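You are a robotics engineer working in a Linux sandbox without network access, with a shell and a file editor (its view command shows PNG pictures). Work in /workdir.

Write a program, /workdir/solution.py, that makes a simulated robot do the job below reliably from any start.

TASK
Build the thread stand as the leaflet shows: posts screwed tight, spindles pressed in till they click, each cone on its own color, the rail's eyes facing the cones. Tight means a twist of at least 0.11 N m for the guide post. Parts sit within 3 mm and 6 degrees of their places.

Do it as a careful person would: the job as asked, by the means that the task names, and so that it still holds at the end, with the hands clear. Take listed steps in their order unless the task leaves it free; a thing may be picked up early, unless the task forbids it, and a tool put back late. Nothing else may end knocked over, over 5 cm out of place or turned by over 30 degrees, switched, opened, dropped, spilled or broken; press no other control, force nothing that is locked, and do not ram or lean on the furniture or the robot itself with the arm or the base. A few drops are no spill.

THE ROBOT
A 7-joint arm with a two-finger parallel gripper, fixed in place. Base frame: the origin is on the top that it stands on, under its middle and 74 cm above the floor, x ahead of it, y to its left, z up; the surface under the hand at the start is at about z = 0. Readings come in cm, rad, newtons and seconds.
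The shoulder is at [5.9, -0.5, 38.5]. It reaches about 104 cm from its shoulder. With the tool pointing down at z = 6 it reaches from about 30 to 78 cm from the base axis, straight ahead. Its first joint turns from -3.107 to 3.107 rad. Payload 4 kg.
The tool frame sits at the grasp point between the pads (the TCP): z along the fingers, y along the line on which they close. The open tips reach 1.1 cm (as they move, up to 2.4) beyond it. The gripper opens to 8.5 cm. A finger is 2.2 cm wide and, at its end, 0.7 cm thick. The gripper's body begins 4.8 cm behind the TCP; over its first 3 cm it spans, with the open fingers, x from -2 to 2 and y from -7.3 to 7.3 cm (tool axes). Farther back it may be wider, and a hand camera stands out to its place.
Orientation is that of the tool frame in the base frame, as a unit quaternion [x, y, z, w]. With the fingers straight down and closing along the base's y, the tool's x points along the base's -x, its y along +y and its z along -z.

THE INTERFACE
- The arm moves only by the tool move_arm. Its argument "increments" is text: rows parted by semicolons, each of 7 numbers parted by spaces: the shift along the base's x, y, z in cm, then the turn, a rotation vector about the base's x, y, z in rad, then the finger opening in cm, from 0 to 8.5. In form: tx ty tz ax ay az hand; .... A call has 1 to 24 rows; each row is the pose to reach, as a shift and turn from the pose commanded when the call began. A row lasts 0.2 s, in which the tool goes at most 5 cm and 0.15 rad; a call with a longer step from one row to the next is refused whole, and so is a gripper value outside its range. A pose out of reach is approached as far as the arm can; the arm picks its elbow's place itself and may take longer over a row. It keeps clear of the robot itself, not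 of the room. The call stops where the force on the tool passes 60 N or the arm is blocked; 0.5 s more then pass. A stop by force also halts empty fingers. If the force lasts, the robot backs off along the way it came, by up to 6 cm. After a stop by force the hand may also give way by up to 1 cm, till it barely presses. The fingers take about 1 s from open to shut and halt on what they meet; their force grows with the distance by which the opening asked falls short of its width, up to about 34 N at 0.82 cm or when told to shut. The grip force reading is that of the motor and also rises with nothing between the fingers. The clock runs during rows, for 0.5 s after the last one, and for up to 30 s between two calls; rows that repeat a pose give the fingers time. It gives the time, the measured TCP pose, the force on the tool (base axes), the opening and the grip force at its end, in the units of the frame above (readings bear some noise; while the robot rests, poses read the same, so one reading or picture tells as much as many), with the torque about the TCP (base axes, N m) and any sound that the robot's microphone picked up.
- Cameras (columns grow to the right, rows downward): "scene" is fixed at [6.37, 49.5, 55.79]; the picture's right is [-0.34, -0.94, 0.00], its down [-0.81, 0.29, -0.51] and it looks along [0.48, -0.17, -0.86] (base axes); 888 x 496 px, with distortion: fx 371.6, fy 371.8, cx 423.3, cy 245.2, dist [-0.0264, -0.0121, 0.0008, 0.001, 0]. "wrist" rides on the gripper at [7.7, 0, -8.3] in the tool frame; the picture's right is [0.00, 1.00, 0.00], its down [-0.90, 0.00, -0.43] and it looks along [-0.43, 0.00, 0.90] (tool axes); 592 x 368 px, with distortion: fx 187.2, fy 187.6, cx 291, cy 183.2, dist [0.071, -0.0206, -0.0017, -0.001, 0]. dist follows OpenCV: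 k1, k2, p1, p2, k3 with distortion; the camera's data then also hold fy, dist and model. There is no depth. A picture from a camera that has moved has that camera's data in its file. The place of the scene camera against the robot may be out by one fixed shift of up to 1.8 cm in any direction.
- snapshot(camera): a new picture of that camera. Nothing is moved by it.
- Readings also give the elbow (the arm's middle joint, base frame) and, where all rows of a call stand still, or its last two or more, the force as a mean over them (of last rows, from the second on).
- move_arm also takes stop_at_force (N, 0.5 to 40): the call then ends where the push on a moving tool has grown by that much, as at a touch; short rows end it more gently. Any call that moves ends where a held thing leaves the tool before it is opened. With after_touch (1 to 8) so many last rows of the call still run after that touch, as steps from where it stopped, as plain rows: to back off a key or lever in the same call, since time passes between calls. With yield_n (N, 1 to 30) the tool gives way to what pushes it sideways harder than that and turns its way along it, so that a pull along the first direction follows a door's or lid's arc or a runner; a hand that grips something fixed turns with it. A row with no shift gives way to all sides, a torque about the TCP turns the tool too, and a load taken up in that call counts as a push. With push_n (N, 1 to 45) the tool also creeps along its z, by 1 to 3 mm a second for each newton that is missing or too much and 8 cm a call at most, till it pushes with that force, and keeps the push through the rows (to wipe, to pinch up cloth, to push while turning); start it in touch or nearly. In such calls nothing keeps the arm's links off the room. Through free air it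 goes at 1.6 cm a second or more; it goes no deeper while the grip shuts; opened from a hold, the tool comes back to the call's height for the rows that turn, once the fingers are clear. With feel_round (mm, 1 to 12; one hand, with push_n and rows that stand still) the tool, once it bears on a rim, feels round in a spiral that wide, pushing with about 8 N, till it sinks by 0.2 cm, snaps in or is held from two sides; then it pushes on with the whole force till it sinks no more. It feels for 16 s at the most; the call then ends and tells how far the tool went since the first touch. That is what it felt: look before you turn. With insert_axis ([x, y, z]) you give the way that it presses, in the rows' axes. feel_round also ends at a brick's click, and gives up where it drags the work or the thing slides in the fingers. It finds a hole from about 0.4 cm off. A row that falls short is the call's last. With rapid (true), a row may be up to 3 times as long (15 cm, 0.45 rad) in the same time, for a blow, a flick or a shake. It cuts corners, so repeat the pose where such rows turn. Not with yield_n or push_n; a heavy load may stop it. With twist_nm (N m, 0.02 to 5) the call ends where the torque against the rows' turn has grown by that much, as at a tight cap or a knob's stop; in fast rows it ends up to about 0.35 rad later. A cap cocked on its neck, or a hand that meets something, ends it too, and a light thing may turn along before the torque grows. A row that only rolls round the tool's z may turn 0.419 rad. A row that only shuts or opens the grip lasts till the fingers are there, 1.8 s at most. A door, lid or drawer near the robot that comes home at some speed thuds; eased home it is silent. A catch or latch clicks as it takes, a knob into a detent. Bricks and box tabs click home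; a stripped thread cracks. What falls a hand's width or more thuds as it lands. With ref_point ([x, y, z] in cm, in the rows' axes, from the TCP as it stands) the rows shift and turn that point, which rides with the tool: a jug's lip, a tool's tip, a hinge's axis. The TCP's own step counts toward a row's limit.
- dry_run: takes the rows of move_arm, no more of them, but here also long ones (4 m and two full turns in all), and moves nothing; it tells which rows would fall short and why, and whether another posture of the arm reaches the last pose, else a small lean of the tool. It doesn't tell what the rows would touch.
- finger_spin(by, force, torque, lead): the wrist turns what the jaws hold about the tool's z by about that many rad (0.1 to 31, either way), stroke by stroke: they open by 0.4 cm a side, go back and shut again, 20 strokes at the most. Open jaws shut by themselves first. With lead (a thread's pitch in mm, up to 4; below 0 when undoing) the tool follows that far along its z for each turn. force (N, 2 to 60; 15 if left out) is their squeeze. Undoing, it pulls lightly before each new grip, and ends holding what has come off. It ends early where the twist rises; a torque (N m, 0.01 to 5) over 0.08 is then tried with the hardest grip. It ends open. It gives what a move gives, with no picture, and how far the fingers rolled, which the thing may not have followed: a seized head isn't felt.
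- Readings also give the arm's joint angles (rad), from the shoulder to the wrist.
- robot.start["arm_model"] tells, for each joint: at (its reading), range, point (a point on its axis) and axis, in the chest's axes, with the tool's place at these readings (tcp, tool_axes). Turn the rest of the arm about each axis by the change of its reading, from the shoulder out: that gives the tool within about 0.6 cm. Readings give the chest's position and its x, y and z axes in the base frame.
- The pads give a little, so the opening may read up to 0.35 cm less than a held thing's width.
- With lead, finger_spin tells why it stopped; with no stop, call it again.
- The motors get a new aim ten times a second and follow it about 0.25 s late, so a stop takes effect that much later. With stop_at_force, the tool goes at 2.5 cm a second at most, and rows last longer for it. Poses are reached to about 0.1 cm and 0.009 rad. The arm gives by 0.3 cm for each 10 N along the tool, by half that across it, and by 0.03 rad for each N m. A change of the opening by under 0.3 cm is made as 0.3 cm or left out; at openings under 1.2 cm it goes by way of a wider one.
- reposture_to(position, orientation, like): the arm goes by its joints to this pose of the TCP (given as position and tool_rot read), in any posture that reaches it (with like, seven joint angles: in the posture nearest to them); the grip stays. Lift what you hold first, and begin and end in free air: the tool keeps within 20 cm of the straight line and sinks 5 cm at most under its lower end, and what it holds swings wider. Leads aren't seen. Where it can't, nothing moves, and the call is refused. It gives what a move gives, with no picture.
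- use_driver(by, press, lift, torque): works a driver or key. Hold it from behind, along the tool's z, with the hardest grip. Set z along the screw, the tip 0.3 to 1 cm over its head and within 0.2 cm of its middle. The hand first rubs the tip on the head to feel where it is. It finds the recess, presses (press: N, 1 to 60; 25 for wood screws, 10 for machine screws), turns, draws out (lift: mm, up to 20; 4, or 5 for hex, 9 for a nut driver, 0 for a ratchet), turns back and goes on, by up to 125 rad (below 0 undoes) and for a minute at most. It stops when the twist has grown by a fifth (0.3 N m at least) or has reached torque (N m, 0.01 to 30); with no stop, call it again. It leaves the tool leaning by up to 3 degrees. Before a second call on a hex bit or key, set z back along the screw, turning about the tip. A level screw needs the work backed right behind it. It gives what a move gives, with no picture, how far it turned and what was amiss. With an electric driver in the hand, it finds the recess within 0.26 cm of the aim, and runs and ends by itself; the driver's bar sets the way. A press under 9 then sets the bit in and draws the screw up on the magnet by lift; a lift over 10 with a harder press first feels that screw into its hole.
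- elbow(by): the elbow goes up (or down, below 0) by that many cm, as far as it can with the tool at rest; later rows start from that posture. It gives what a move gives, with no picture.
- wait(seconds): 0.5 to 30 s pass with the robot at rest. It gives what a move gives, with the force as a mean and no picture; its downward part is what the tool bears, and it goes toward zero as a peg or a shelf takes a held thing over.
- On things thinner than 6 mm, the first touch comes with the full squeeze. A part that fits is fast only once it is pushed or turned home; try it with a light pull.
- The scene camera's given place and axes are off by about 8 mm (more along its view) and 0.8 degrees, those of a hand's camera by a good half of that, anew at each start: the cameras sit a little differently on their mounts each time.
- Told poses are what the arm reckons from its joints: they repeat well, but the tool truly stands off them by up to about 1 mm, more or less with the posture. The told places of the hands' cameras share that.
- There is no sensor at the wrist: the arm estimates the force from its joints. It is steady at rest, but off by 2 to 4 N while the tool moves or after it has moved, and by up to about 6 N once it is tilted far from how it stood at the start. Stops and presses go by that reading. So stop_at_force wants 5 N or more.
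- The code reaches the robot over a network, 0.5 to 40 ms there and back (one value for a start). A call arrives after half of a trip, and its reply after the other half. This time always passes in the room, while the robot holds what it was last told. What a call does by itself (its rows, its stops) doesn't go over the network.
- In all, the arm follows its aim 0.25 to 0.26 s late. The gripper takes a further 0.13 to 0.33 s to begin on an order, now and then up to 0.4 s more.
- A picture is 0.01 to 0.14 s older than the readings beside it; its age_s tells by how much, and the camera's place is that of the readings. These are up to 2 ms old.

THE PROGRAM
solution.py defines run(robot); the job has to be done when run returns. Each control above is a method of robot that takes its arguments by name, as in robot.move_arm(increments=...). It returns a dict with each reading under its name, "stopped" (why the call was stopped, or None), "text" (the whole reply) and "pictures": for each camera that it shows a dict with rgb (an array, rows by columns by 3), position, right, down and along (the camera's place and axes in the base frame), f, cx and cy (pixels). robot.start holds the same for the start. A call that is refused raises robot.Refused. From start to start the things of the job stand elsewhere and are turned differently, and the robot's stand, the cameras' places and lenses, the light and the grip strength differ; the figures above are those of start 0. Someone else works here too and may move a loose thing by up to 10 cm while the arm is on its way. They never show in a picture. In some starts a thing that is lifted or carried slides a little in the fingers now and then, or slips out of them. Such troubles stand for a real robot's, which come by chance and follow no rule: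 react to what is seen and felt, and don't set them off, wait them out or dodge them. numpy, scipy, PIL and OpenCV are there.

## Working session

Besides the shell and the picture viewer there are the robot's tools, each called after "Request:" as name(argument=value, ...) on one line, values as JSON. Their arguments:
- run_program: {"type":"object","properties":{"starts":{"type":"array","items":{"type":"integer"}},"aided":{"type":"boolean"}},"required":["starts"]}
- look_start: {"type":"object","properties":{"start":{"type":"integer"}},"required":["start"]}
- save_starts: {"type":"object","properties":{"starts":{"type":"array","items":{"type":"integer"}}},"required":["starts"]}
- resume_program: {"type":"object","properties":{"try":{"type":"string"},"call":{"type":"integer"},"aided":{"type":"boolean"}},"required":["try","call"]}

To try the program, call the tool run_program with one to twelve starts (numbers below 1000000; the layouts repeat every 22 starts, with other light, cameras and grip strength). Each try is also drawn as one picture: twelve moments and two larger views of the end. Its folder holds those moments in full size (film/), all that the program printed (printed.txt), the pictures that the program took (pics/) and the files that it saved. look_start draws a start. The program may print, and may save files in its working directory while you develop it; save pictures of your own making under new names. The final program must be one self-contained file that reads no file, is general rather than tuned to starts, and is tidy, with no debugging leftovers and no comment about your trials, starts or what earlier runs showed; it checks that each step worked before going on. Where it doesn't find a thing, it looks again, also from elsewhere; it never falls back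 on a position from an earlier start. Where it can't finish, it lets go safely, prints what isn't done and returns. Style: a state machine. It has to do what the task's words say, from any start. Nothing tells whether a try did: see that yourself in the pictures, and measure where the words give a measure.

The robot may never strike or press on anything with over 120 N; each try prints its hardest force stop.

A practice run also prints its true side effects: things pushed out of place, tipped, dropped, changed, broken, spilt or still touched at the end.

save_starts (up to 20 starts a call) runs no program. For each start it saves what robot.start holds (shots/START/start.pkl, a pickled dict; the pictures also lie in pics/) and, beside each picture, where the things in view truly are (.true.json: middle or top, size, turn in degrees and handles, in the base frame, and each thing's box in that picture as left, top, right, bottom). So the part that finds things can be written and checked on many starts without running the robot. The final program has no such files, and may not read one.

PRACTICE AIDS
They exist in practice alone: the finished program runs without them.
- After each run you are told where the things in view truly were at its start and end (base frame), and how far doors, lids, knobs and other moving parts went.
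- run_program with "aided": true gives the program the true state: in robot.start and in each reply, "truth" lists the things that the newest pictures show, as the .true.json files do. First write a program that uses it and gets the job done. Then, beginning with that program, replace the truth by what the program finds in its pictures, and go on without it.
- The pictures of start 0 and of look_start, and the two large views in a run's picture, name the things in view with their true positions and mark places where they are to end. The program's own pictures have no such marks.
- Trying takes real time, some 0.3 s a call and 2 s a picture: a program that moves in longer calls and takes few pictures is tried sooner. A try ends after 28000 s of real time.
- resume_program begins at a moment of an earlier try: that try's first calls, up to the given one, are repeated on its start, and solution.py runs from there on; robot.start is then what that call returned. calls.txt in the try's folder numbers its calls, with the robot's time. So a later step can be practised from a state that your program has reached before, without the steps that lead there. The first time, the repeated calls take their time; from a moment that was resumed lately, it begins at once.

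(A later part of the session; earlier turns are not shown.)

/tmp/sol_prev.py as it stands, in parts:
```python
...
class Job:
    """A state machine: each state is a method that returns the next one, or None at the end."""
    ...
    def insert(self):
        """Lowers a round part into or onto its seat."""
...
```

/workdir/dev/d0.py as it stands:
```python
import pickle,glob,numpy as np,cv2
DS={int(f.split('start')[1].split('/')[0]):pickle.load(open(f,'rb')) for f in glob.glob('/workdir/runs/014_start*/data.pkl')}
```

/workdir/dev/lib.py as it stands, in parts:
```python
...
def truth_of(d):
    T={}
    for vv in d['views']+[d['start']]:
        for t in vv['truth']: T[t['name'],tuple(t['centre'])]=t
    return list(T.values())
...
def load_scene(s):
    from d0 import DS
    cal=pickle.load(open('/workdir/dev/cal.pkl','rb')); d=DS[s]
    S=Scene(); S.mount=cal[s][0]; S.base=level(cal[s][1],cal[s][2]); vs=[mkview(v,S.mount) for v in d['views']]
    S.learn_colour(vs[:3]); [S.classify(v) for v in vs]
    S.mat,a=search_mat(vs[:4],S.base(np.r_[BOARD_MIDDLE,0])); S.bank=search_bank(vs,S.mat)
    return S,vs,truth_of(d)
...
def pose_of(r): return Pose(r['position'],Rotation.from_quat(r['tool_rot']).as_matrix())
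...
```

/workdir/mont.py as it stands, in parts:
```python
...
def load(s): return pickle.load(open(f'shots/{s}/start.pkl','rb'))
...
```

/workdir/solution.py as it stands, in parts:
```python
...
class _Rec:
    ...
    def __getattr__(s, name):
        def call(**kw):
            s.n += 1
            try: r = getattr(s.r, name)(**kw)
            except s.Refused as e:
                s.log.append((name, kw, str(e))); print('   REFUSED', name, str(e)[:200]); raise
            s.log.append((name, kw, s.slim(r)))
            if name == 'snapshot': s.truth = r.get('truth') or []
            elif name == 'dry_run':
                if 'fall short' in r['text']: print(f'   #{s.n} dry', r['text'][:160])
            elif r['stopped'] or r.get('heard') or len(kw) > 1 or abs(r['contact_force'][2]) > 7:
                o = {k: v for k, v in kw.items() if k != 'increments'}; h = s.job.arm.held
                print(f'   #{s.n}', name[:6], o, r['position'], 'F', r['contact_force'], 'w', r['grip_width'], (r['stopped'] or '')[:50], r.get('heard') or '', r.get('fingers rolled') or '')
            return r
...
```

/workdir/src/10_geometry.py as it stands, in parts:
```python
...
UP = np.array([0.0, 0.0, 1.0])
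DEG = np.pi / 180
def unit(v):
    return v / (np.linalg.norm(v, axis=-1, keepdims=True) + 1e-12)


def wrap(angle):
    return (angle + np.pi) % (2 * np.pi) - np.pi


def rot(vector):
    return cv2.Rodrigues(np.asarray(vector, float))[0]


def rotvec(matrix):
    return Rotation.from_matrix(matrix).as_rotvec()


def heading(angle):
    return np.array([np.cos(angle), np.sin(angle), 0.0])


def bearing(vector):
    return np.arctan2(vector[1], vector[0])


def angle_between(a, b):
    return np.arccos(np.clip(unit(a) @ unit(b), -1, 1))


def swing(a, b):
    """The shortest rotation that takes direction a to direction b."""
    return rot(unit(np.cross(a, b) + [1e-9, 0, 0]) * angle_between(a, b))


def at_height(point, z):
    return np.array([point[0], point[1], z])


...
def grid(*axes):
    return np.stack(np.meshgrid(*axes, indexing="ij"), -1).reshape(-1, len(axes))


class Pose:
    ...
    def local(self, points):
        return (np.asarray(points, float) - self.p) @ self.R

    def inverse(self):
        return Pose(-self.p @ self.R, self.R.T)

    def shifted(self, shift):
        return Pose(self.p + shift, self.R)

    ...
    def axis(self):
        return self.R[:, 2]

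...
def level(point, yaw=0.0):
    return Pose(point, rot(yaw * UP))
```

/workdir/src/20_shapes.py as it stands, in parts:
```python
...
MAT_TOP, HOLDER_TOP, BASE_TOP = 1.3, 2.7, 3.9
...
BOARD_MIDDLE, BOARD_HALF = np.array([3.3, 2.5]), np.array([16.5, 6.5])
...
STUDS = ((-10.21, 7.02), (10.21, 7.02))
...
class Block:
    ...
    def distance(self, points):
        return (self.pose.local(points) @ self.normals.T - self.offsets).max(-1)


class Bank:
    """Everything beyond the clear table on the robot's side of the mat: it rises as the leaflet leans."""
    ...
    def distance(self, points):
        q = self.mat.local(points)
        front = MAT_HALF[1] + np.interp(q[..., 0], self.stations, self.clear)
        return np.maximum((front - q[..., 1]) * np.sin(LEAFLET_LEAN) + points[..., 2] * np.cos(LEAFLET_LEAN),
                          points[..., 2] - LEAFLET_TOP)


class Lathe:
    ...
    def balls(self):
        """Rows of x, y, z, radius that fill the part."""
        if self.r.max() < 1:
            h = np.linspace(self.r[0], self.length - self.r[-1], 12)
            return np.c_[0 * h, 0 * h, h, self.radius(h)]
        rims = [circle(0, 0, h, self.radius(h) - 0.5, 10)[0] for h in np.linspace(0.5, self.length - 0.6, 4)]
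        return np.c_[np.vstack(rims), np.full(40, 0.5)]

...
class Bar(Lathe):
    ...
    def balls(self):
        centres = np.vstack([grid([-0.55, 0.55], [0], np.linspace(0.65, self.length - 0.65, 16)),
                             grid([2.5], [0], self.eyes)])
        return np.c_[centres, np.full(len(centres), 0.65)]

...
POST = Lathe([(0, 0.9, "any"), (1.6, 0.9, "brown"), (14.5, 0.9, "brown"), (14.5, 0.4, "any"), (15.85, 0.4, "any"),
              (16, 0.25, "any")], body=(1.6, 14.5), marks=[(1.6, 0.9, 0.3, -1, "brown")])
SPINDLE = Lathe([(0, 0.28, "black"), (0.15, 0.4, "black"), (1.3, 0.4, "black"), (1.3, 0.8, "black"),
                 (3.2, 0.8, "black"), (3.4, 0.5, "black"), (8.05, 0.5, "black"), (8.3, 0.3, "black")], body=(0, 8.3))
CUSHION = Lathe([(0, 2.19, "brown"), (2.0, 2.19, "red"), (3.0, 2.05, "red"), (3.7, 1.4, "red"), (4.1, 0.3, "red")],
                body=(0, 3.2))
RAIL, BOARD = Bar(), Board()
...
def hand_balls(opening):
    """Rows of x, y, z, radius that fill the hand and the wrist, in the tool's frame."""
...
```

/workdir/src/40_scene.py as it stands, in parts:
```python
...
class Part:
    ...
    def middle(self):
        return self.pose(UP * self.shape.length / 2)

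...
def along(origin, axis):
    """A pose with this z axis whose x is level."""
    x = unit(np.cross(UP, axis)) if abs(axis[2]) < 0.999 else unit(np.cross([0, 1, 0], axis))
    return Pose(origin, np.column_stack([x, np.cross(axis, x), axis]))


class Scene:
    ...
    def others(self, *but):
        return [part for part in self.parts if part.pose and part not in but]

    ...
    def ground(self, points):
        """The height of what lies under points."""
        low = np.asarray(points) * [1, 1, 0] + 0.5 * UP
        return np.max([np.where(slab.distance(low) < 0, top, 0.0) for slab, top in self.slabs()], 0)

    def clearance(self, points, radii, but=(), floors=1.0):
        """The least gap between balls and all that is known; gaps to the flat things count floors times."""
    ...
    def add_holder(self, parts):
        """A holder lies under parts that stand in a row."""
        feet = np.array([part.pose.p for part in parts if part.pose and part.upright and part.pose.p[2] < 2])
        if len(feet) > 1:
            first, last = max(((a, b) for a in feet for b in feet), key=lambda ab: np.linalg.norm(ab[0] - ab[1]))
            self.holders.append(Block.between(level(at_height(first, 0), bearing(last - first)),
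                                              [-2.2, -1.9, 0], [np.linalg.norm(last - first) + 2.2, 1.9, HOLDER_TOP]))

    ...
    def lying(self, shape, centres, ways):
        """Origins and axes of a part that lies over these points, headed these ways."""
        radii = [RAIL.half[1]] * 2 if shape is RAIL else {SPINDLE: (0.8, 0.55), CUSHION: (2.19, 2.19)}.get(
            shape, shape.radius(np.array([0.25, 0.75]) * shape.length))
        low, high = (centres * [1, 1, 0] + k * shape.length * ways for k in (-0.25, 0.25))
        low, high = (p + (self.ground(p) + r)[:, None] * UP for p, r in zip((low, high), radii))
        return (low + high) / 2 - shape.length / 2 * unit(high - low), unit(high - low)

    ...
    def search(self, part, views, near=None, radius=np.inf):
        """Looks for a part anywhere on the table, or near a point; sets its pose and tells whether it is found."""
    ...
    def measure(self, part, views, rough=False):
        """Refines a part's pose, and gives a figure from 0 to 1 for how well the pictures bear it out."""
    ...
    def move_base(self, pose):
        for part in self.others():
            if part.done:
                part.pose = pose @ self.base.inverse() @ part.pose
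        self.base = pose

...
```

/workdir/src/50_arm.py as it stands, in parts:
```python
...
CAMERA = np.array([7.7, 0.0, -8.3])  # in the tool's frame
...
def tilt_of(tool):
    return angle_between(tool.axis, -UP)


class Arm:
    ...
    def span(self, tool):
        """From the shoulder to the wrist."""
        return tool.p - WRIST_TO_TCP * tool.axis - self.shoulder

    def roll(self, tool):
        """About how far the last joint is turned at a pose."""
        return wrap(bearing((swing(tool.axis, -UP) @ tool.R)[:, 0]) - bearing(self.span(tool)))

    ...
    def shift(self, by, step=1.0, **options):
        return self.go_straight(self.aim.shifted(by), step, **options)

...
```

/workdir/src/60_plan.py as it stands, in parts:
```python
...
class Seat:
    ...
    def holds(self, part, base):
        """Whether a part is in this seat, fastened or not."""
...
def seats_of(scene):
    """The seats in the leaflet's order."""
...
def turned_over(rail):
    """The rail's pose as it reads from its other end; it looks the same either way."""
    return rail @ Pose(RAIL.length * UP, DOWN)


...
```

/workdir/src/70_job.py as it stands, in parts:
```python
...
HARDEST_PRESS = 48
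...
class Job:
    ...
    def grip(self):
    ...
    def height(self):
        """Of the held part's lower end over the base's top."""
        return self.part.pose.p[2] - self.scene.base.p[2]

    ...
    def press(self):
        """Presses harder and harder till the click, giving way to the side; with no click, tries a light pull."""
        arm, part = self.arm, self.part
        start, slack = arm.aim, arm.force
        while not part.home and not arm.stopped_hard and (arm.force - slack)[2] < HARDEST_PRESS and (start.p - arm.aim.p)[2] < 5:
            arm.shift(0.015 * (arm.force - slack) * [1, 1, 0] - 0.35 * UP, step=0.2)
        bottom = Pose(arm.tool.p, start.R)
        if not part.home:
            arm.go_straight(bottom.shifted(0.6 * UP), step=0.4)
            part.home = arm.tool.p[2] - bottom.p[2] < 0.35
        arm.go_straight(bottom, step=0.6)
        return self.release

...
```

View /workdir/start0/pics/000_scene.png

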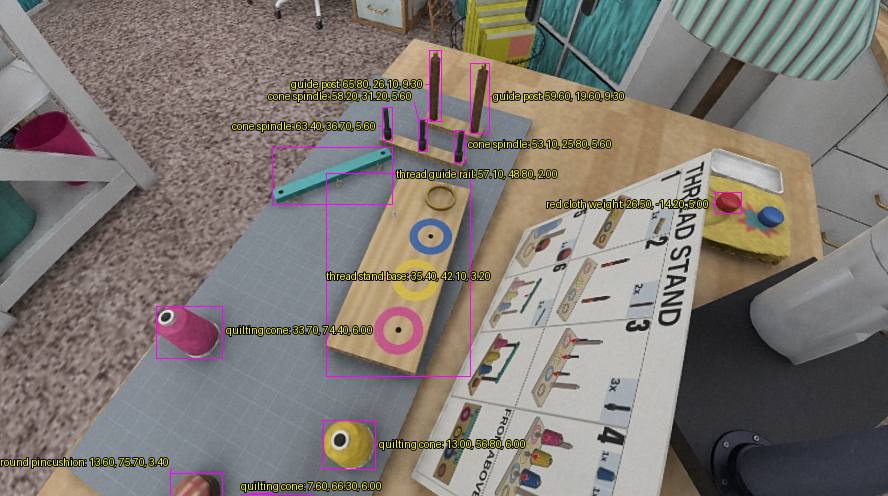

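```bash
cd /workdir && python3 - <<'E'
import re
s=open('src/70_job.py').read()
old=s[s.index("        start, slack = arm.aim, arm.force\n"):s.index("        bottom = Pose(arm.tool.p, start.R)")]
new='''        start, slack = arm.aim, arm.force
        for _ in range(14):
            push = arm.force - slack
            if part.home or push[2] > HARDEST_PRESS or arm.shift(0.015 * push * [1, 1, 0] - 0.35 * UP, step=0.2):
                break
'''
s=s.replace(old,new)
open('src/70_job.py','w').write(s)
E
grep -n "\.seat\b" src/*.py | grep -v "self.seat" ; grep -n "arm.reply\|settle" src/*.py
OMP_NUM_THREADS=1 python3 - <<'E'
import sys; sys.path.insert(0,'/workdir/dev')
from lib import *
from d0 import DS
for t in truth_of(DS[1]): print(t)
st=pickle.load(open('/workdir/shots/0/start.pkl','rb'))
print({k:v for k,v in st.items() if k not in('pictures','truth')})
print(sorted(DS))
E
ls shots/0 shots/0/pics; ls runs; cat runs/015*/printed.txt | head -120
```

```text
{'name': 'thread stand base', 'centre': [37.4, 40.5, 3.2], 'size': [33.0, 13.0, 3.8], 'yaw': 135.0, 'tilt': 0, 'foot_top_z': [1.3, 5.1]}
{'name': 'quilting cone', 'centre': [1.7, 77.0, 2.2], 'size': [5.4, 5.1, 9.4], 'yaw': 31.0, 'tilt': 94, 'foot_top_z': [-1.5, 5.9]}
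{'name': 'quilting cone', 'centre': [9.7, 60.2, 6.0], 'size': [5.4, 5.1, 9.4], 'yaw': -157.0, 'tilt': 0, 'foot_top_z': [1.3, 10.7]}
{'name': 'quilting cone', 'centre': [32.9, 73.3, 6.0], 'size': [5.4, 5.1, 9.4], 'yaw': 85.0, 'tilt': 0, 'foot_top_z': [1.3, 10.7]}
{'name': 'thread guide rail', 'centre': [48.7, 51.9, 2.0], 'size': [23.2, 4.5, 1.3], 'yaw': 135.0, 'tilt': 0, 'foot_top_z': [1.3, 2.6]}
{'name': 'round pincushion', 'centre': [20.2, 80.4, 3.4], 'size': [4.4, 4.4, 4.1], 'yaw': 100.0, 'tilt': 0, 'foot_top_z': [1.3, 5.4]}
{'name': 'cone spindle', 'centre': [62.5, 30.4, 5.6], 'size': [1.6, 1.6, 8.3], 'yaw': -45.0, 'tilt': 0, 'foot_top_z': [1.4, 9.7]}
{'name': 'cone spindle', 'centre': [57.3, 25.1, 5.6], 'size': [1.6, 1.6, 8.3], 'yaw': -45.0, 'tilt': 0, 'foot_top_z': [1.4, 9.7]}
{'name': 'cone spindle', 'centre': [52.0, 19.7, 5.6], 'size': [1.6, 1.6, 8.3], 'yaw': -45.0, 'tilt': 0, 'foot_top_z': [1.4, 9.7]}
{'name': 'guide post', 'centre': [64.7, 19.8, 9.3], 'size': [1.8, 1.8, 16.0], 'yaw': -45.0, 'tilt': 0, 'foot_top_z': [1.3, 17.3]}
{'name': 'guide post', 'centre': [58.4, 13.4, 9.3], 'size': [1.8, 1.8, 16.0], 'yaw': -45.0, 'tilt': 0, 'foot_top_z': [1.3, 17.3]}
{'name': 'thread stand project board', 'centre': [40.6, 43.7, 1.4], 'size': [88.0, 38.0, 2.7], 'yaw': 135.0, 'tilt': 0, 'foot_top_z': [0.0, 2.7]}
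{'name': 'thread stand leaflet', 'centre': [12.2, 23.1, 13.3], 'size': [42.0, 19.3, 26.5], 'yaw': 125.0, 'tilt': 0, 'foot_top_z': [0.0, 26.5]}
{'stopped': None, 'text': 'time_s: 0.0\nposition: [53.24, 12.09, 27.86]\ntool_rot: [-0.001, 1.0, 0.0, 0.0]\ncontact_force: [0.0, 0.0, 0.0]\nwrist_torque: [0.0, 0.0, 0.0]\ngrip_width: 8.53\ngrip_force: 0.1\njoint angles: [-0.192, 0.658, -0.735, 1.539, 0.469, 1.127, 2.501]\nelbow: [30.8, -5.51, 71.99]\nchest position: [-0.0, -0.01, 38.49]\nchest axes: [[1.0, 0.0004, 0.0], [-0.0004, 1.0, 0.0], [0.0, 0.0, 1.0]]', 'time_s': 0.0, 'position': [53.24, 12.09, 27.86], 'tool_rot': [-0.001, 1.0, 0.0, 0.0], 'contact_force': [0.0, 0.0, 0.0], 'wrist_torque': [0.0, 0.0, 0.0], 'grip_width': 8.53, 'grip_force': 0.1, 'joint angles': [-0.192, 0.658, -0.735, 1.539, 0.469, 1.127, 2.501], 'elbow': [30.8, -5.51, 71.99], 'chest position': [-0.0, -0.01, 38.49], 'chest axes': [[1.0, 0.0004, 0.0], [-0.0004, 1.0, 0.0], [0.0, 0.0, 1.0]], 'arm_model': {'at': [-0.19251, 0.65799, -0.73461, 1.53921, 0.47037, 1.12783, 2.50036], 'range': [[-3.05433, 3.05433], [-2.19911, 2.19911], [-3.05433, 3.05433], [0.03491, 2.53073], [-3.05433, 3.05433], [-2.04204, 2.04204], [-3.05433, 3.05433]], 'point': [[6.0, 0.0, -12.83], [5.9, -0.53, 0.0], [18.4, -3.61, 16.65], [30.79, -5.55, 33.56], [45.62, 6.27, 24.88], [53.27, 12.02, 20.34], [53.25, 12.04, 3.6]], 'axis': [[0.0, 0.0, 1.0], [0.1913, 0.9815, 0.0], [-0.6002, 0.117, -0.7912], [-0.3785, 0.8299, 0.4099], [-0.7232, -0.5416, 0.4287], [-0.5992, 0.8006, 0.0005], [0.0003, -0.0003, 1.0]], 'slides': [False, False, False, False, False, False, False], 'tcp': [53.25, 12.04, -10.61], 'tool_axes': [[-1.0, -0.0012, 0.0003], [-0.0012, 1.0, 0.0003], [-0.0003, 0.0003, -1.0]]}}
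[0, 1, 2, 8, 12, 15, 17, 18, 23, 26, 31, 33]
shots/0:
pics
start.pkl

shots/0/pics:
000_scene.json
000_scene.png
000_scene.true.json
000_wrist.json
000_wrist.png
000_wrist.true.json
002_start1
004_start5
005_start5
006_start5
007_start5
008_start5
009_start5
010_start5
011_start5
012_start5
013_start5
014_start0
014_start1
014_start12
014_start15
014_start17
014_start18
014_start2
014_start23
014_start26
014_start31
014_start33
014_start8
015_start8
016_start8
== find_base #0 t=0  q=[-1.   1.6  0.7  1.2  2.4]
== survey #5 t=6  q=[-0.5  1.7  0.3  0.9 -0.2]
   search pink cone True at [ 8.49 71.71  6.01] err [ 0.09 -0.09  0.01] tilt 0.1/0
   search yellow cone True at [13.44 49.23  6.  ] err [ 0.04 -0.07 -0.  ] tilt 0.0/0
   search blue cone True at [27.93 79.61  6.11] err [0.03 0.21 0.11] tilt 0.0/0
   search rail True at [42.89 58.21  1.86] err [-0.01 -0.09 -0.14] tilt 89.9/0
   search guide post True at [54.   18.12  9.31] err [ 0.1  -0.08  0.01] tilt 0.3/0
   search guide post True at [60.31 24.55  9.3 ] err [ 0.11 -0.05 -0.  ] tilt 0.4/0
   search spindle True at [47.56 24.44  5.49] err [ 0.06 -0.06 -0.11] tilt 0.0/0
   search spindle True at [58.08 35.16  5.47] err [ 0.08 -0.04 -0.13] tilt 0.3/0
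   search spindle True at [52.81 29.81  5.48] err [ 0.11 -0.09 -0.12] tilt 0.2/0
   search pincushion True at [32.11 70.68  3.43] err [ 0.11 -0.02  0.03] tilt 0.0/0
== calibrate_closely #26 t=26  q=[-0.6  1.9  0.5  0.5 -0.5]
   measure pink cone q=0.81 at [ 8.46 71.76  6.01] err [ 0.06 -0.04  0.01] tilt 0.0/0
   measure yellow cone q=0.83 at [13.42 49.26  6.03] err [ 0.02 -0.04  0.03] tilt 0.1/0
   measure blue cone q=0.76 at [27.95 79.66  6.11] err [0.05 0.26 0.11] tilt 0.0/0
   measure rail q=0.94 at [42.88 58.23  1.89] err [-0.02 -0.07 -0.11] tilt 90.1/0
   measure guide post q=0.81 at [54.02 18.09  9.32] err [ 0.12 -0.11  0.02] tilt 0.2/0
   measure guide post q=0.82 at [60.34 24.57  9.31] err [ 0.14 -0.03  0.01] tilt 0.4/0
   measure spindle q=0.78 at [47.55 24.48  5.58] err [ 0.05 -0.02 -0.02] tilt 0.1/0
   measure spindle q=0.78 at [58.06 35.2   5.59] err [ 0.06 -0.   -0.01] tilt 0.3/0
   measure spindle q=0.73 at [52.81 29.84  5.6 ] err [ 0.11 -0.06  0.  ] tilt 0.2/0
   measure pincushion q=0.81 at [32.11 70.71  3.43] err [0.11 0.01 0.03] tilt 0.0/0
   base [ 0.03 -0.38  0.27 -0.52 -0.11 -0.35] [36.96 44.68  3.95] 135.55 [0.06 0.   0.05]
== choose #42 t=72  q=[-0.7  1.4  1.   1.3  0.7]
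== make_plan #42 t=72 guide post q=[-0.7  1.4  1.   1.3  0.7]
   plan roll 39 tilt 0 hold [ 0.   0.  12.8] -> seated True [39.34 32.54  4.35] roll 31
== approach #42 t=72 guide post q=[-0.7  1.4  1.   1.3  0.7]
   measure guide post q=0.78 at [53.95 18.16  9.29] err [ 0.05 -0.04 -0.01] tilt 0.4/0
== grip #46 t=80 guide post q=[-0.6  1.5  0.5  1.   0.3]
   #48 move_a {'stop_at_force': 10} [54.05, 18.17, 14.41] F [1.0, 0.6, -0.2] w 3.59   
== carry #53 t=88 guide post q=[-0.5  1.6  0.6  0.8  0.2]
== insert #56 t=93 guide post q=[-0.6  1.7  0.5  0.9  0.1]
   held q=0.75 slid [ 0.01  0.08 -0.06] [-0.03  0.25 -0.  ] at [39.46 32.48 14.98] err [ 0.06 -0.02  0.08] tilt 0.3/0
   base True [36.97 44.72  3.95] 135.53 [0.07 0.04 0.05]
== sink #58 t=94 guide post q=[-0.6  1.7  0.6  0.8  0. ]
   #59 move_a {'stop_at_force': 12} [39.26, 32.55, 17.12] F [-1.9, -4.3, 8.2] w 1.76   
   sunk True h=0.43 off [-0.05  0.07]
== fasten #59 t=96 guide post q=[-0.6  1.8  0.6  0.8  0. ]
== screw #59 t=96 guide post q=[-0.6  1.8  0.6  0.8  0. ]
   #60 move_a {'stop_at_force': 8} [39.26, 32.55, 17.12] F [-3.1, -5.7, 14.5] w 1.76   
   #61 move_a {} [39.26, 32.55, 17.12] F [-2.5, -5.0, 10.4] w 1.76   
   #62 finger {'by': 31, 'lead': 1.0, 'torque': 0.22} [39.31, 32.57, 16.9] F [-0.5, -2.2, 0.0] w 2.65   16.755
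   #63 finger {'by': 31, 'lead': 1.0, 'torque': 0.22} [39.21, 32.54, 16.82] F [0.5, -0.5, -1.1] w 2.65 the twist at the wrist rose to the torque asked fo  8.5
== release #63 t=215 guide post q=[ 0.3  1.8 -0.3  0.7 -1.6]
== choose #65 t=218 guide post q=[ 0.4  1.7 -0.3  0.9 -1.6]
== make_plan #65 t=218 guide post q=[ 0.4  1.7 -0.3  0.9 -1.6]
   plan roll -39 tilt 0 hold [ 0.   0.  12.8] -> seated True [24.79 46.87  4.35] roll -38
== approach #65 t=218 guide post q=[ 0.4  1.7 -0.3  0.9 -1.6]
   measure guide post q=0.77 at [60.15 24.66  9.3 ] err [-0.05  0.06 -0.  ] tilt 0.1/0
== grip #68 t=222 guide post q=[ 0.1  1.2 -0.1  1.2 -0.6]
   #70 move_a {'stop_at_force': 10} [60.11, 24.69, 14.39] F [1.0, -0.2, -0.2] w 3.82   
== carry #75 t=231 guide post q=[ 0.1  1.3 -0.1  1.  -0.6]
== insert #78 t=237 guide post q=[-0.1  1.6  0.1  0.9 -0.7]
   held q=0.65 slid [-0.49  0.03 -0.1 ] [-0.12 -2.25 -0.  ] at [24.64 46.78 15.02] err [-0.16 -0.12  0.12] tilt 2.4/0
   base True [36.93 44.68  3.95] 135.50 [0.02 0.01 0.05]
== sink #84 t=241 guide post q=[-0.1  1.6  0.1  0.8 -0.7]
   #85 move_a {'stop_at_force': 12} [24.83, 46.93, 17.92] F [1.4, -1.2, 0.5] w 1.76 stopped in row 7: the force on the tool changed by  
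   #87 move_a {'push_n': 14, 'feel_round': 3, 'insert_axis': [0, 0, -1]} [24.67, 46.66, 17.84] F [0.6, 1.4, 8.0] w 1.76   
   sunk False h=1.19 off [-0.   -0.02]
   held q=0.76 slid [-0.13 -0.   -0.08] [ 0.13 -0.75  0.01] at [24.55 46.28 14.45] err [-0.15 -0.12  0.05] tilt 0.9/1
   base True [36.94 44.66  3.95] 135.50 [ 0.04 -0.01  0.05]
== sink #93 t=265 guide post q=[-0.1  1.6  0.1  0.8 -0.7]
   #94 move_a {'stop_at_force': 12} [24.9, 46.99, 17.83] F [0.8, -0.5, 0.1] w 1.76 stopped in row 7: the force on the tool changed by  
   #96 move_a {'push_n': 14, 'feel_round': 3, 'insert_axis': [0, 0, -1]} [24.88, 46.84, 17.78] F [3.3, -0.1, 8.4] w 1.76   
   sunk False h=1.21 off [ 0.02 -0.11]
   held q=0.67 slid [ 0.04 -0.04 -0.56] [ 0.18 -3.13  0.01] at [25.06 46.73 14.9 ] err [0.26 0.13 0.6 ] tilt 4.1/0
   base True [36.94 44.67  3.95] 135.51 [ 0.03 -0.01  0.05]
   #102 move_a {} [24.14, 46.47, 17.79] F [1.2, -0.5, 8.5] w 1.76   
   #103 move_a {} [24.14, 46.48, 17.79] F [1.1, -0.8, 10.2] w 1.76   
== sink #103 t=290 guide post q=[-0.   1.7  0.1  0.7 -0.8]
   #104 move_a {'stop_at_force': 12} [24.31, 46.62, 17.77] F [0.7, -0.6, 0.2] w 1.76 stopped in row 6: the force on the tool changed by  
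   #106 move_a {'push_n': 14, 'feel_round': 3, 'insert_axis': [0, 0, -1]} [24.12, 46.73, 17.69] F [1.8, -1.9, 8.3] w 1.76   
   sunk False h=1.71 off [ 0.04 -0.31]
   held q=0.69 slid [-0.56  0.01  0.14] [-0.11 -2.51 -0.02] at [24.48 46.97 14.25] err [0.18 0.07 0.55] tilt 2.1/1
   base True [36.94 44.67  3.95] 135.49 [0.03 0.   0.05]
   #113 move_a {} [24.14, 46.6, 17.89] F [1.2, -1.6, 7.1] w 1.76   
== sink #113 t=314 guide post q=[ 0.   1.7  0.2  0.6 -0.9]
   #114 move_a {'stop_at_force': 12} [24.36, 46.79, 17.88] F [0.1, -0.4, 0.7] w 1.76 stopped in row 6: the force on the tool changed by  
   #116 move_a {'push_n': 14, 'feel_round': 3, 'insert_axis': [0, 0, -1]} [24.29, 46.65, 17.02] F [-0.6, -0.2, -0.2] w 1.76 stopped in row 2: it sank and bears again, or is h  
   sunk False h=0.86 off [-0.   -0.33]
   #117 move_a {} [24.31, 46.58, 19.04] F [1.9, -0.9, -13.8] w 1.76   
insert: the guide post does not go into its seat
== recover #117 t=330 guide post q=[ 0.   1.7  0.1  0.7 -0.8]
   #118 move_a {'stop_at_force': 8} [23.99, 46.83, 18.59] F [0.0, 1.2, -12.6] w 1.76 stopped in row 5: the force on the tool changed by  
== inspect #120 t=335 guide post q=[ 0.   1.7  0.1  0.8 -0.9]
   base True [35.55 44.75  3.95] 137.14 [ 0.03 -0.04  0.05]
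   measure guide post q=0.85 at [23.26 46.54 11.93] err [ 0.06 -0.06 -0.37] tilt 0.0/0
== make_plan #129 t=341 guide post q=[ 0.   1.7  0.7  1.1 -2.2]
   plan roll -55 tilt 0 hold [ 0.   0.  12.8] None
== approach #129 t=341 guide post q=[ 0.   1.7  0.7  1.1 -2.2]
   measure guide post q=0.79 at [22.92 46.45 11.91] err [-0.28 -0.15 -0.39] tilt 0.4/0
== grip #133 t=346 guide post q=[-0.3  1.5  0.2  1.  -1.1]
   #135 move_a {'stop_at_force': 10} [22.94, 46.46, 16.98] F [0.9, 0.7, 0.4] w 3.63   
== fasten #140 t=355 guide post q=[-0.3  1.7  0.3  0.8 -1.2]
== screw #140 t=355 guide post q=[-0.3  1.7  0.3  0.8 -1.2]
   #141 move_a {'stop_at_force': 8} [22.82, 46.48, 16.66] F [-1.0, -1.3, 5.5] w 1.79   
   #143 finger {'by': 31, 'lead': 1.0, 'torque': 0.22} [23.26, 46.59, 16.54] F [-0.1, -0.5, 0.3] w 2.65   15.184
   #144 finger {'by': 31, 'lead': 1.0, 'torque': 0.22} [23.26, 46.55, 16.34] F [-0.2, -0.3, -1.2] w 2.65 the twist at the wrist rose to the torque asked fo  9.652
== release #144 t=481 guide post q=[ 0.   1.6 -0.   0.8 -1. ]
== choose #146 t=484 guide post q=[ 0.   1.6 -0.   0.9 -1. ]
== make_plan #146 t=484 spindle q=[ 0.   1.6 -0.   0.9 -1. ]
   plan roll -18 tilt 0 hold [0.   0.   5.95] -> seated True [41.56 39.17  2.75] roll -18
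== approach #146 t=484 spindle q=[ 0.   1.6 -0.   0.9 -1. ]
   measure spindle q=0.81 at [52.77 29.84  5.55] err [ 0.07 -0.06 -0.05] tilt 0.0/0
== grip #150 t=489 spindle q=[ 0.   1.4 -0.   0.9 -0.3]
   #152 move_a {'stop_at_force': 10} [52.79, 29.87, 7.74] F [0.2, 0.2, 0.0] w 2.85   
== carry #157 t=497 spindle q=[ 0.   1.5 -0.   0.7 -0.3]
== insert #160 t=500 spindle q=[-0.   1.6  0.   0.7 -0.3]
   held q=0.73 slid [0.01 0.03 0.02] [ 0.04 -0.6   0.  ] at [41.65 39.16  9.93] err [ 0.05 -0.04  0.03] tilt 0.3/0
   base True [35.52 44.76  3.95] 137.08 [ 0.   -0.02  0.05]
== sink #162 t=502 spindle q=[-0.   1.6  0.   0.7 -0.3]
   #163 move_a {'stop_at_force': 12} [41.49, 39.16, 9.73] F [-0.5, -0.9, -0.1] w 1.01 stopped in row 7: the force on the tool changed by  
   #165 move_a {'push_n': 14, 'feel_round': 3, 'insert_axis': [0, 0, -1]} [41.23, 38.84, 8.73] F [0.1, 0.4, 1.5] w 1.01 stopped in row 2: it sank and bears again, or is h  
   sunk True h=-1.17 off [-0.02  0.13]
== fasten #165 t=514 spindle q=[-0.   1.6  0.   0.6 -0.3]
== press #165 t=514 spindle q=[-0.   1.6  0.   0.6 -0.3]
   #167 move_a {} [41.25, 38.86, 8.7] F [-1.5, -1.5, 9.4] w 1.01   
   #168 move_a {} [41.29, 38.88, 8.72] F [-2.6, -2.9, 15.1] w 1.01   
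   #169 move_a {} [41.3, 38.88, 8.71] F [-2.4, -3.0, 18.0] w 1.01   
```

```bash
cd /workdir && cat > dev/patch.py <<'E'


# ================= DEV ONLY =================
import pickle as _pk, time as _tm
np.set_printoptions(suppress=True, precision=2, linewidth=200)
_LIMIT = 1500
_NM = {'post': 'guide post', 'spindle': 'cone spindle', 'cone': 'quilting cone', 'pincushion': 'round pincushion', 'rail': 'thread guide rail'}
class _Out(Exception): pass
class _Rec:
    def __init__(s, r):
        s.r = r; s.Refused = r.Refused; s.start = r.start; s.log = [('start', {}, s.slim(r.start))]; s.truth = []; s.n = 0; s.job = None; s.t = 0; s.real = {}; s.text = []
    def slim(s, d):
        d = dict(d)
        if d.get('pictures'): d['pictures'] = {k: {**v, 'rgb': cv2.imencode('.png', v['rgb'])[1]} for k, v in d['pictures'].items()}
        return d
    def __getattr__(s, name):
        def call(**kw):
            s.n += 1; t0 = _tm.time()
            if s.t > _LIMIT: raise _Out
            try: r = getattr(s.r, name)(**kw)
            except s.Refused as e:
                s.log.append((name, kw, str(e))); _say('   REFUSED', name, str(e)[:200]); raise
            s.real[name] = s.real.get(name, 0) + _tm.time() - t0
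            s.log.append((name, kw, s.slim(r))); s.t = r.get('time_s') or s.t
            if name == 'snapshot': s.truth = r.get('truth') or []
            elif name == 'dry_run':
                if 'fall short' in r['text']: _say(f'   #{s.n} dry', r['text'][:160])
            elif r['stopped'] or r.get('heard') or len(kw) > 1 or abs(r['contact_force'][2]) > 7 or name != 'move_arm':
                o = {k[:6]: v for k, v in kw.items() if k not in ('increments', 'insert_axis')}
                _say(f'   #{s.n}', name[:6], o, r['position'], 'F', r['contact_force'], 'w', r['grip_width'], (r['stopped'] or '')[:60], r.get('heard') or '', r.get('fingers rolled') or '')
            return r
        return call
_LINES = []; _print = print
def _say(*a): _LINES.append(' '.join(map(str, a)))
def print(*a): _say('!!', *a); _print(f'[{_REC[0].t:.0f}]', *a)
_REC = [None]
def _err(p):
    if p.pose is None: return 'none'
    c = p.middle + (p.pose.R[:, 0] * 1.05 if p.shape is RAIL else 0)
    T = [t for t in _REC[0].truth if t['name'] == _NM[p.name.split()[-1]]]
    tilt = np.arccos(np.clip(p.pose.axis[2], -1, 1)) / DEG
    if not T: return f'at {c} tilt {tilt:.1f}'
    t = min(T, key=lambda t: np.linalg.norm(c - t['centre']))
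    return f"at {c} err {c - t['centre']} tilt {tilt:.1f}/{t.get('tilt')}" + (f" yaw {bearing(p.pose.axis) / DEG:.1f}/{t.get('yaw')}" if tilt > 45 else '')
def _wrap(cls, name, after):
    f = getattr(cls, name)
    def g(*a, **k):
        r = f(*a, **k); after(r, *a, **k); return r
    g.__name__ = name; setattr(cls, name, g)
def _patch():
    depth = [0]
    for n in [n for n in vars(Job) if not n.startswith('_') and n not in ('run', 'height', 'find_parts', 'withdraw', 'measure_in_hand')]:
        def mk(f, n):
            def g(s, *a):
                _say(f'== {n} #{_REC[0].n} t={_REC[0].t:.0f} {s.part.name if s.part else ""} q={np.round(s.arm.joints, 1)[2:]}'); return f(s, *a)
            g.__name__ = n; return g
        setattr(Job, n, mk(getattr(Job, n), n))
    f0 = Scene.search
    def srch(s, p, *a, **k):
        depth[0] += 1; r = f0(s, p, *a, **k); depth[0] -= 1; _say('   search', p.name, r, _err(p)); return r
    Scene.search = srch
    _wrap(Scene, 'measure', lambda r, s, p, v, rough=False: depth[0] or _say(f'   measure #{_REC[0].n} {p.name} q={r:.2f}', _err(p)))
    _wrap(Scene, 'measure_held', lambda r, s, p, t, v: _say(f'   held #{_REC[0].n} q={r:.2f} slid', t.local(p.middle) - _REC[0].job.arm.grip(UP * p.shape.length / 2), rotvec((t.inverse() @ p.pose).R @ _REC[0].job.arm.grip.R.T) / DEG, _err(p)))
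    def tb(r, s, v):
        T = [t for t in _REC[0].truth if 'base' in t['name']]
        _say('   base', r, s.base.p, f'{s.base.yaw / DEG:.2f}', T and s.base([*BOARD_MIDDLE, -.7]) - T[0]['centre'])
    _wrap(Scene, 'track_base', tb)
    _wrap(Scene, 'is_missing', lambda r, s, p, v: r and _say('   missing', p.name, _err(p)))
    _wrap(Job, 'calibrate_closely', lambda r, s: tb(list(map(float, np.round(s.scene.mount, 4))), s.scene, 0))
    _wrap(Job, 'make_plan', lambda r, s: _say(f'   plan roll {s.arm.roll(s.plan.pick) / DEG:.0f} tilt {tilt_of(s.plan.pick) / DEG:.0f} hold {s.plan.grip.inverse().p}', s.plan.goal and f'-> seated {s.plan.seated} {s.plan.goal.p} roll {s.arm.roll(s.plan.goal @ s.plan.grip.inverse()) / DEG:.0f} tilt {tilt_of(s.plan.goal @ s.plan.grip.inverse()) / DEG:.0f}'))
    _wrap(Job, 'sink', lambda r, s: _say(f'   sunk -> {r.__name__} h={s.height():.2f} off', s.scene.base.local(s.part.pose.p)[:2] - s.seat.place))
    _wrap(Job, 'accept', lambda r, s: _print(f'{s.part.name.split()[0][:5]}@{_REC[0].t:.0f}', end=' '))
def run(robot):
    if _REC[0] is None: _patch()
    rec = _REC[0] = _Rec(robot); job = rec.job = Job(rec); t0 = _tm.time(); del _LINES[:]
    try: job.run()
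    except _Out: _print('OUT OF TIME')
    finally:
        if not getattr(robot, 'mock', 0):
            _pk.dump(rec.log, open('log.pkl', 'wb')); open('trace.txt', 'w').write('\n'.join(_LINES))
        _print(f'real {_tm.time() - t0:.0f}s cpu {_tm.process_time():.0f}s calls {rec.n} robot {rec.t:.0f}', {k: int(v) for k, v in rec.real.items()})
E
cat > dev/mock.py <<'E'
"""Kinematic mock: python3 dev/mock.py layout seed slip_prob [v]"""
import sys; sys.path.insert(0,'/workdir/dev')
from lib import *
from d0 import DS
import copy, traceback
CAM=Pose(CAMERA,np.column_stack([[0,1,0],unit(np.array([-.9,0,-.43])),unit(np.array([-.43,0,.9]))]))
W=None
class View:
    def __init__(s,picture,mount,tool=None,opening=None):
        s.pose=tool@CAM if tool else Pose([6.4,49.5,55.8],np.column_stack([[-.34,-.94,0],[-.81,.29,-.51],[.48,-.17,-.86]])); s.tool=tool
        s.state=[(p,p.pose) for p in W.S.parts]
    def sees(s,pt):
        q=s.pose.local(pt); return q[2]>1 and abs(q[0]/q[2])<1.45 and abs(q[1]/q[2])<.9
def noisy(pose,sd=.05): return pose.shifted(W.rng.normal(0,sd,3))
def truths(part,views):
    for v in views[::-1]:
        for p,pose in v.state:
            if p.name==part.name and v.sees(pose(UP*p.shape.length/2)): yield pose
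def as_seen(part,pose,like=None):
    if part.shape is RAIL:
        if like is not None and like.axis@pose.axis<0: pose=turned_over(pose)
        return noisy(pose)
    ref=like or along(pose.p,pose.axis)
    return noisy(Pose(pose.p,swing(ref.axis,pose.axis)@ref.R))
mid=lambda part,pose:pose(UP*part.shape.length/2)
def m_search(s,part,views,near=None,radius=np.inf):
    part.pose=None
    for pose in truths(part,views):
        if all(np.linalg.norm(o.middle-mid(part,pose))>1.5 for o in s.others(part) if o.name==part.name) and (near is None or np.linalg.norm((mid(part,pose)-near)[:2])<radius):
            part.pose=as_seen(part,pose); return True
    return False
def m_measure(s,part,views,rough=False):
    for pose in truths(part,views):
        if np.linalg.norm(mid(part,pose)-part.middle)<(2 if rough else 1) and abs(pose.axis@part.pose.axis)>.95:
            part.pose=as_seen(part,pose,part.pose); return .8
    return .1
def m_held(s,part,tool,view):
    if W.held: part.pose=as_seen(part,W.held.pose,part.pose); return .7
    return .1
def m_missing(s,part,view):
    return view.sees(part.middle) and np.linalg.norm(part.middle-view.pose.p)<50 and not any(np.linalg.norm(mid(part,p)-part.middle)<3 for p in truths(part,[view]))
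def m_track(s,views):
    if any(v.sees(W.S.base.p) for v in views): s.move_base(W.S.base.shifted(W.rng.normal(0,.02,3)*[1,1,0])); return True
    return False
Scene.search,Scene.measure,Scene.measure_held,Scene.is_missing,Scene.track_base=m_search,m_measure,m_held,m_missing,m_track
Scene.classify=lambda s,v:None; Scene.learn_colour=lambda s,v:None
search_base=lambda v,m,r:(W.S.base,.9); search_mat=lambda v,m:(W.S.mat,.9); search_bank=lambda v,m:W.S.bank
calibrate=lambda v,b:(np.zeros(6),W.S.base,.1)
class World:
    mock=1
    class Refused(Exception): pass
    def __init__(s,lay,seed,slip):
        s.rng=np.random.default_rng(seed); s.slip=slip; s.t=0; s.held=None; s.width=8.5; s.heard=None; s.F=0; s.mingap=(9,''); s.events=[]
        S=s.S=pickle.load(open(f'/workdir/dev/world{lay}.pkl','rb'))
        s.S=Scene(); s.S.base=Pose(*S['base']); s.S.mat=Pose(*S['mat']); s.S.bank=Bank(s.S.mat,*S['bank']); s.S.surveyed=True
        for p,q in zip(s.S.parts,S['parts']): p.pose=Pose(*q)
        s.S.add_holder(s.S.posts); s.S.add_holder(s.S.spindles)
        s.start=dict(S['start']); s.tool=s.aim=pose_of(s.start); s.q7=s.start['joint angles'][6]
        s.kin=Arm(s,s.S); s.seats=seats_of(s.S); s.fast=set()
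    def reply(s,stopped=None,**k):
        r=dict(time_s=s.t,position=list(np.round(s.tool.p+s.rng.normal(0,.03,3),2)),tool_rot=list(Rotation.from_matrix(s.tool.R).as_quat()),contact_force=[0,0,round(s.F,1)],grip_width=round(s.width,2),stopped=stopped,heard=s.heard,text='',**k)
        r['joint angles']=[0,0,0,0,0,0,s.q7]; s.heard=None; return r
    def snapshot(s,camera):
        return dict(pictures={camera:dict(rgb=np.zeros((2,2,3),np.uint8))},truth=[dict(name=_NM[p.name.split()[-1]],centre=p.middle+(p.pose.R[:,0]*1.05 if p.shape is RAIL else 0),tilt=round(angle_between(p.pose.axis,UP)/DEG)) for p in s.S.parts])
    def parse(s,inc,limit):
        rows=np.array([r.split() for r in inc.split(';')],float); assert 1<=len(rows)<=24,len(rows)
        poses=[Pose(s.aim.p+r[:3],rot(r[3:6])@s.aim.R) for r in rows]
        for a,b in zip([s.aim]+poses,poses):
            if limit and (np.linalg.norm(a.p-b.p)>5 or np.linalg.norm(rotvec(a.R@b.R.T))>.15): s.events.append('REFUSED'); raise s.Refused('step too long')
        return poses,rows[:,6]
    def dry_run(s,increments):
        poses,_=s.parse(increments,False); q=s.q7; bad=False
        for p in poses:
            q+=wrap(s.kin.roll(p)-q); bad|=abs(q)>3.05 or np.linalg.norm(s.kin.span(p))>73
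        return dict(text='rows fall short' if bad else 'ok')
    def floor_gap(s,part,pose):
        """height of a part over its support, and the seat it is in"""
        S=s.S; loc=S.base.inverse()@pose; best=None
        for seat in s.seats:
            if seat.shape is RAIL and part.shape is RAIL:
                h=np.array(sorted(loc(RAIL.hole_centres),key=lambda h:h[0])); off=np.linalg.norm(h[:,:2]-STUDS,axis=1).max(); z=h[:,2].min()-.65
                if off<1.2 and z>14: return z-(seat.home if off<.12 or z<15.7 else seat.entry),seat
            elif part.name==seat.parts[0].name and pose.axis[2]>.99:
                off=np.linalg.norm(loc.p[:2]-seat.place); tol={POST:.15,SPINDLE:.08,CUSHION:.12}.get(part.shape,.4)
                if off<.9: return loc.p[2]-((seat.home-.15*(part in s.fast and part.shape is SPINDLE)) if off<tol or loc.p[2]<seat.entry-.3 else seat.entry),seat
        if pose.axis[2]>.98:
            g=float(S.ground(pose.p)); return pose.p[2]-g+(1.4 if g==HOLDER_TOP and part.shape in(POST,SPINDLE) else 0),None
        b=part.shape.balls(); c=pose(b[:,:3]); return (c[:,2]-b[:,3]-S.ground(c)).min(),None
    def drop(s,part,msg):
        for _ in range(300):
            c=part.middle+s.rng.normal(0,4,3); lying=s.rng.random()<(.95 if part.shape in(POST,SPINDLE,RAIL) else .6) or part.shape is RAIL
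            if lying:
                o,a=s.S.lying(part.shape,c[None],heading(s.rng.uniform(0,7))[None]); pose=along(o[0],a[0])
                if part.shape is RAIL and s.rng.random()<.5: pose=pose@level([0,0,0],np.pi)
            else: pose=Pose(at_height(c,s.S.ground(c)))
            b=part.shape.balls()
            if s.S.clearance(pose(b[:,:3])+.12*UP,b[:,3],[part],10)>0: break
        part.pose=pose; s.events.append(f'{msg} {part.name} {"lying" if lying else "up"} z{part.middle[2]:.1f}'); _say('   WORLD',s.events[-1],part.middle)
    def fingers(s,want):
        if s.held and want>s.width+.2:
            p,s.held=s.held,None; gap,seat=s.floor_gap(p,p.pose)
            if gap>1.2 or (not seat and p.upright and p.shape in(POST,SPINDLE) and s.S.ground(p.pose.p)!=HOLDER_TOP): s.drop(p,'DROPPED')
            else: p.pose=p.pose.shifted(-gap*UP)
        if want<s.width and not s.held:
            for p in s.S.parts:
                pts=s.tool(grid([-1,0,1],np.arange(-4.2,4.2,.05),[-1,0,1,1.8])); inside=p.distance(pts)<=.001
                if inside.any():
                    y=s.tool.local(pts[inside])[:,1]
                    if want<np.ptp(y) and np.abs(y).max()<s.width/2+.1:
                        p.pose=p.pose.shifted(-s.tool.R[:,1]*(y.max()+y.min())/2); s.held=p; s.grip=s.tool.inverse()@p.pose; s.width=np.ptp(y); s.z0=s.tool.p[2]; s.will=s.rng.random()<s.slip; s.when=s.rng.uniform(2,40); s.went=0
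        if not s.held: s.width=want
    def move_arm(s,increments,stop_at_force=None,push_n=None,feel_round=None,insert_axis=None):
        poses,hands=s.parse(increments,True); s.t+=.5; s.fingers(hands[0]); F0=s.F
        if feel_round and s.held:
            s.t+=10; gap,seat=s.floor_gap(s.held,s.held.pose); off=(s.S.base([*seat.place,0])-s.held.pose.p)*[1,1,0] if seat else UP
            if np.linalg.norm(off)<.35:
                s.tool=s.aim=s.tool.shifted(off); s.tool=s.aim=s.tool.shifted(-s.floor_gap(s.held,s.tool@s.grip)[0]*UP); s.held.pose=s.tool@s.grip
                return s.reply('it sank and bears again')
            return s.reply()
        for goal in poses:
            a=s.aim; n=int(np.linalg.norm(goal.p-a.p)/(.1 if stop_at_force else 1))+1; s.t+=.2
            for t in np.arange(1,n+1)/n:
                last=s.tool; s.aim=s.tool=Pose(a.p+t*(goal.p-a.p),rot(t*rotvec(goal.R@a.R.T))@a.R); s.F=0
                s.q7+=wrap(s.kin.roll(s.tool)-s.q7)
                if abs(s.q7)>3.1 or np.linalg.norm(s.kin.span(s.tool))>73.3: s.events.append('OUT OF REACH')
                if s.held:
                    p=s.held; gap,seat=s.floor_gap(p,s.tool@s.grip)
                    if p in s.fast: gap=(s.tool@s.grip).p[2]-p.pose.p[2]; s.tool=s.tool.shifted(-gap*UP); s.F=-18*gap
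                    elif gap<0: s.tool=s.tool.shifted(-gap*UP); s.F=-18*gap
                    if seat and p.shape is SPINDLE and s.F>25 and p not in s.fast and (s.tool@s.grip).p[2]-s.S.base.p[2]<-1: s.fast.add(p); s.heard='snap'
                    p.pose=s.tool@s.grip; s.went+=np.linalg.norm(s.tool.p-last.p)
                    if s.will and s.went>s.when and gap>1.5:
                        s.held=None; s.width=0; s.drop(p,'slip'); s.aim=s.tool; return s.reply('the held thing left the tool')
                    if s.F>60 or stop_at_force and s.F-F0>stop_at_force: s.aim=s.tool; s.F=0; return s.reply('the force on the tool changed')
                if t==1:
                    b=hand_balls(s.width); c=s.tool(b[:,:3]); r=b[:,3]
                    for o in s.S.others(s.held):
                        g=(o.distance(c)-r).min()
                        if s.held and not(seat and (o.shape is SPINDLE or o.shape is POST and p.shape is RAIL)):
                            own=p.shape.balls(); g=min(g,(o.distance(p.pose(own[:,:3]))-own[:,3]).min())
                        if g<s.mingap[0] and s.width>.1: s.mingap=(round(float(g),2),o.name,_REC[0].n)
                    g=min((c[:,2]-r-s.S.ground(c)).min(),(s.S.bank.distance(c)-r).min())
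                    if g<s.mingap[0]: s.mingap=(round(float(g),2),'ground',_REC[0].n)
        return s.reply()
    def finger_spin(s,by,lead,torque):
        p=s.held; s.t+=120; s.held=None; s.width+=.8
        if p and s.floor_gap(p,p.pose)[1] and p.pose.p[2]-s.S.base.p[2]<.6:
            d=s.S.base.p[2]-p.pose.p[2]; p.pose=p.pose.shifted(d*UP); s.tool=s.aim=s.tool.shifted(d*UP); s.fast.add(p)
            return s.reply('the twist at the wrist rose to the torque asked for',**{'fingers rolled':25 if d<-.2 else .5})
        if p: s.drop(p,'SPUN OFF')
        return s.reply('the grip shut on nothing',**{'fingers rolled':1})
    def elbow(s,by): return s.reply()
_src=open('/workdir/dev/patch.py').read().replace('_LIMIT = 1500','_LIMIT = 4000'); exec(_src)
def one(lay,seed,slip,verbose=False):
    global W
    W=World(lay,seed,slip); _print(f'--- layout {lay} seed {seed}')
    try: run(W)
    except Exception: traceback.print_exc()
    bad=[seat.name for seat in W.seats if not any(seat.holds(p,W.S.base) and (p in W.fast or p.shape not in(POST,SPINDLE)) for p in seat.parts)]
    _print('RESULT',lay,seed,'OK' if not bad else f'FAIL {len(bad)} {bad[0]}','gap',W.mingap,[e for i,e in enumerate(W.events) if e not in W.events[i-1:i]])
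    open(f'/tmp/mock_{lay}_{seed}.txt','w').write('\n'.join(_LINES))
if __name__=='__main__':
    for lay in (sorted(DS) if sys.argv[1]=='all' else map(int,sys.argv[1].split(','))): one(lay,int(sys.argv[2]),float(sys.argv[3]))
E
cat > dev/mkworld.py <<'E'
import sys; sys.path.insert(0,'/workdir/dev')
from lib import *
from d0 import DS
NM = {'post': 'guide post', 'spindle': 'cone spindle', 'cone': 'quilting cone', 'pincushion': 'round pincushion', 'rail': 'thread guide rail'}
for s in sorted(DS):
    S,vs,T=load_scene(s); t0=time.time(); out=[]
    for p in S.parts:
        S.search(p,vs[:5])
    S.add_holder(S.posts); S.add_holder(S.spindles)
    for p in S.parts:
        if p.pose is None: S.search(p,vs)
        if p.pose is None: out.append(p.name+' NONE'); continue
        q=S.measure(p,vs[:5]); c=p.middle+(p.pose.R[:,0]*1.05 if p.shape is RAIL else 0)
        e=min(np.linalg.norm(c-t['centre']) for t in T if t['name']==NM[p.name.split()[-1]]); out.append(f'{p.name[:3]} {q:.2f}/{e:.2f}')
    print(s,f'{time.time()-t0:.0f}s',' '.join(out),flush=True)
    st={k:v for k,v in pickle.load(open(f'/workdir/shots/{s}/start.pkl','rb')).items() if k not in('pictures','truth')}
    pickle.dump(dict(base=(S.base.p,S.base.R),mat=(S.mat.p,S.mat.R),bank=(S.bank.stations,S.bank.clear),parts=[(p.pose.p,p.pose.R) for p in S.parts],start=st),open(f'/workdir/dev/world{s}.pkl','wb'))
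E
OMP_NUM_THREADS=1 python3 dev/mkworld.py
```

```text
0 33s pin 0.78/0.26 yel 0.85/0.24 blu 0.80/0.23 rai 0.93/0.28 gui 0.83/0.24 gui 0.82/0.28 spi 0.77/0.21 spi 0.71/0.28 spi 0.71/0.21 pin 0.78/0.16
1 41s pin 0.90/0.09 yel 0.86/0.09 blu 0.82/0.14 rai 0.92/0.18 gui 0.83/0.13 gui 0.84/0.08 spi 0.74/0.12 spi 0.73/0.19 spi 0.73/0.15 pin 0.81/0.10
2 43s pin 0.85/0.24 yel 0.81/0.28 blu 0.82/0.25 rai 0.96/0.23 gui 0.82/0.18 gui 0.82/0.22 spi 0.81/0.22 spi 0.77/0.21 spi 0.75/0.27 pin 0.65/0.26
8 39s pin 0.85/0.08 yel 0.83/0.05 blu 0.75/0.09 rai 0.92/0.10 gui 0.85/0.10 gui 0.84/0.09 spi 0.81/0.08 spi 0.76/0.07 spi 0.72/0.13 pin 0.81/0.10
12 42s pin 0.81/0.16 yel 0.78/0.16 blu 0.82/0.20 rai 0.91/0.25 gui 0.82/0.13 gui 0.82/0.16 spi 0.69/0.19 spi 0.71/0.23 spi 0.69/0.16 pin 0.77/0.13
15 37s pin 0.85/0.18 yel 0.83/0.10 blu 0.86/0.19 rai 0.95/0.24 gui 0.86/0.25 gui 0.85/0.19 spi 0.83/0.25 spi 0.79/0.26 spi 0.76/0.26 pin 0.79/0.21
17 43s pin 0.83/0.12 yel 0.86/0.12 blu 0.80/0.08 rai 0.95/0.11 gui 0.80/0.23 gui 0.84/0.10 spi 0.76/0.10 spi 0.78/0.08 spi 0.74/0.07 pin 0.68/0.27
18 43s pin 0.81/0.21 yel 0.84/0.11 blu 0.79/0.21 rai 0.90/0.22 gui 0.84/0.22 gui 0.80/0.10 spi 0.74/0.17 spi 0.72/0.24 spi 0.71/0.21 pin 0.79/0.20
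23 40s pin 0.86/0.10 yel 0.84/0.05 blu 0.81/0.09 rai 0.91/0.16 gui 0.84/0.17 gui 0.83/0.21 spi 0.80/0.12 spi 0.76/0.15 spi 0.73/0.09 pin 0.79/0.03
26 41s pin 0.81/0.13 yel 0.81/0.13 blu 0.80/0.22 rai 0.90/0.20 gui 0.84/0.25 gui 0.79/0.33 spi 0.69/0.20 spi 0.72/0.22 spi 0.68/0.24 pin 0.73/0.12
31 37s pin 0.80/0.02 yel 0.85/0.04 blu 0.78/0.12 rai 0.94/0.10 gui 0.84/0.06 gui 0.80/0.07 spi 0.73/0.12 spi 0.74/0.14 spi 0.73/0.12 pin 0.81/0.10
33 33s pin 0.80/0.05 yel 0.84/0.07 blu 0.81/0.07 rai 0.91/0.15 gui 0.84/0.08 gui 0.81/0.09 spi 0.81/0.10 spi 0.73/0.12 spi 0.76/0.09 pin 0.81/0.05
```

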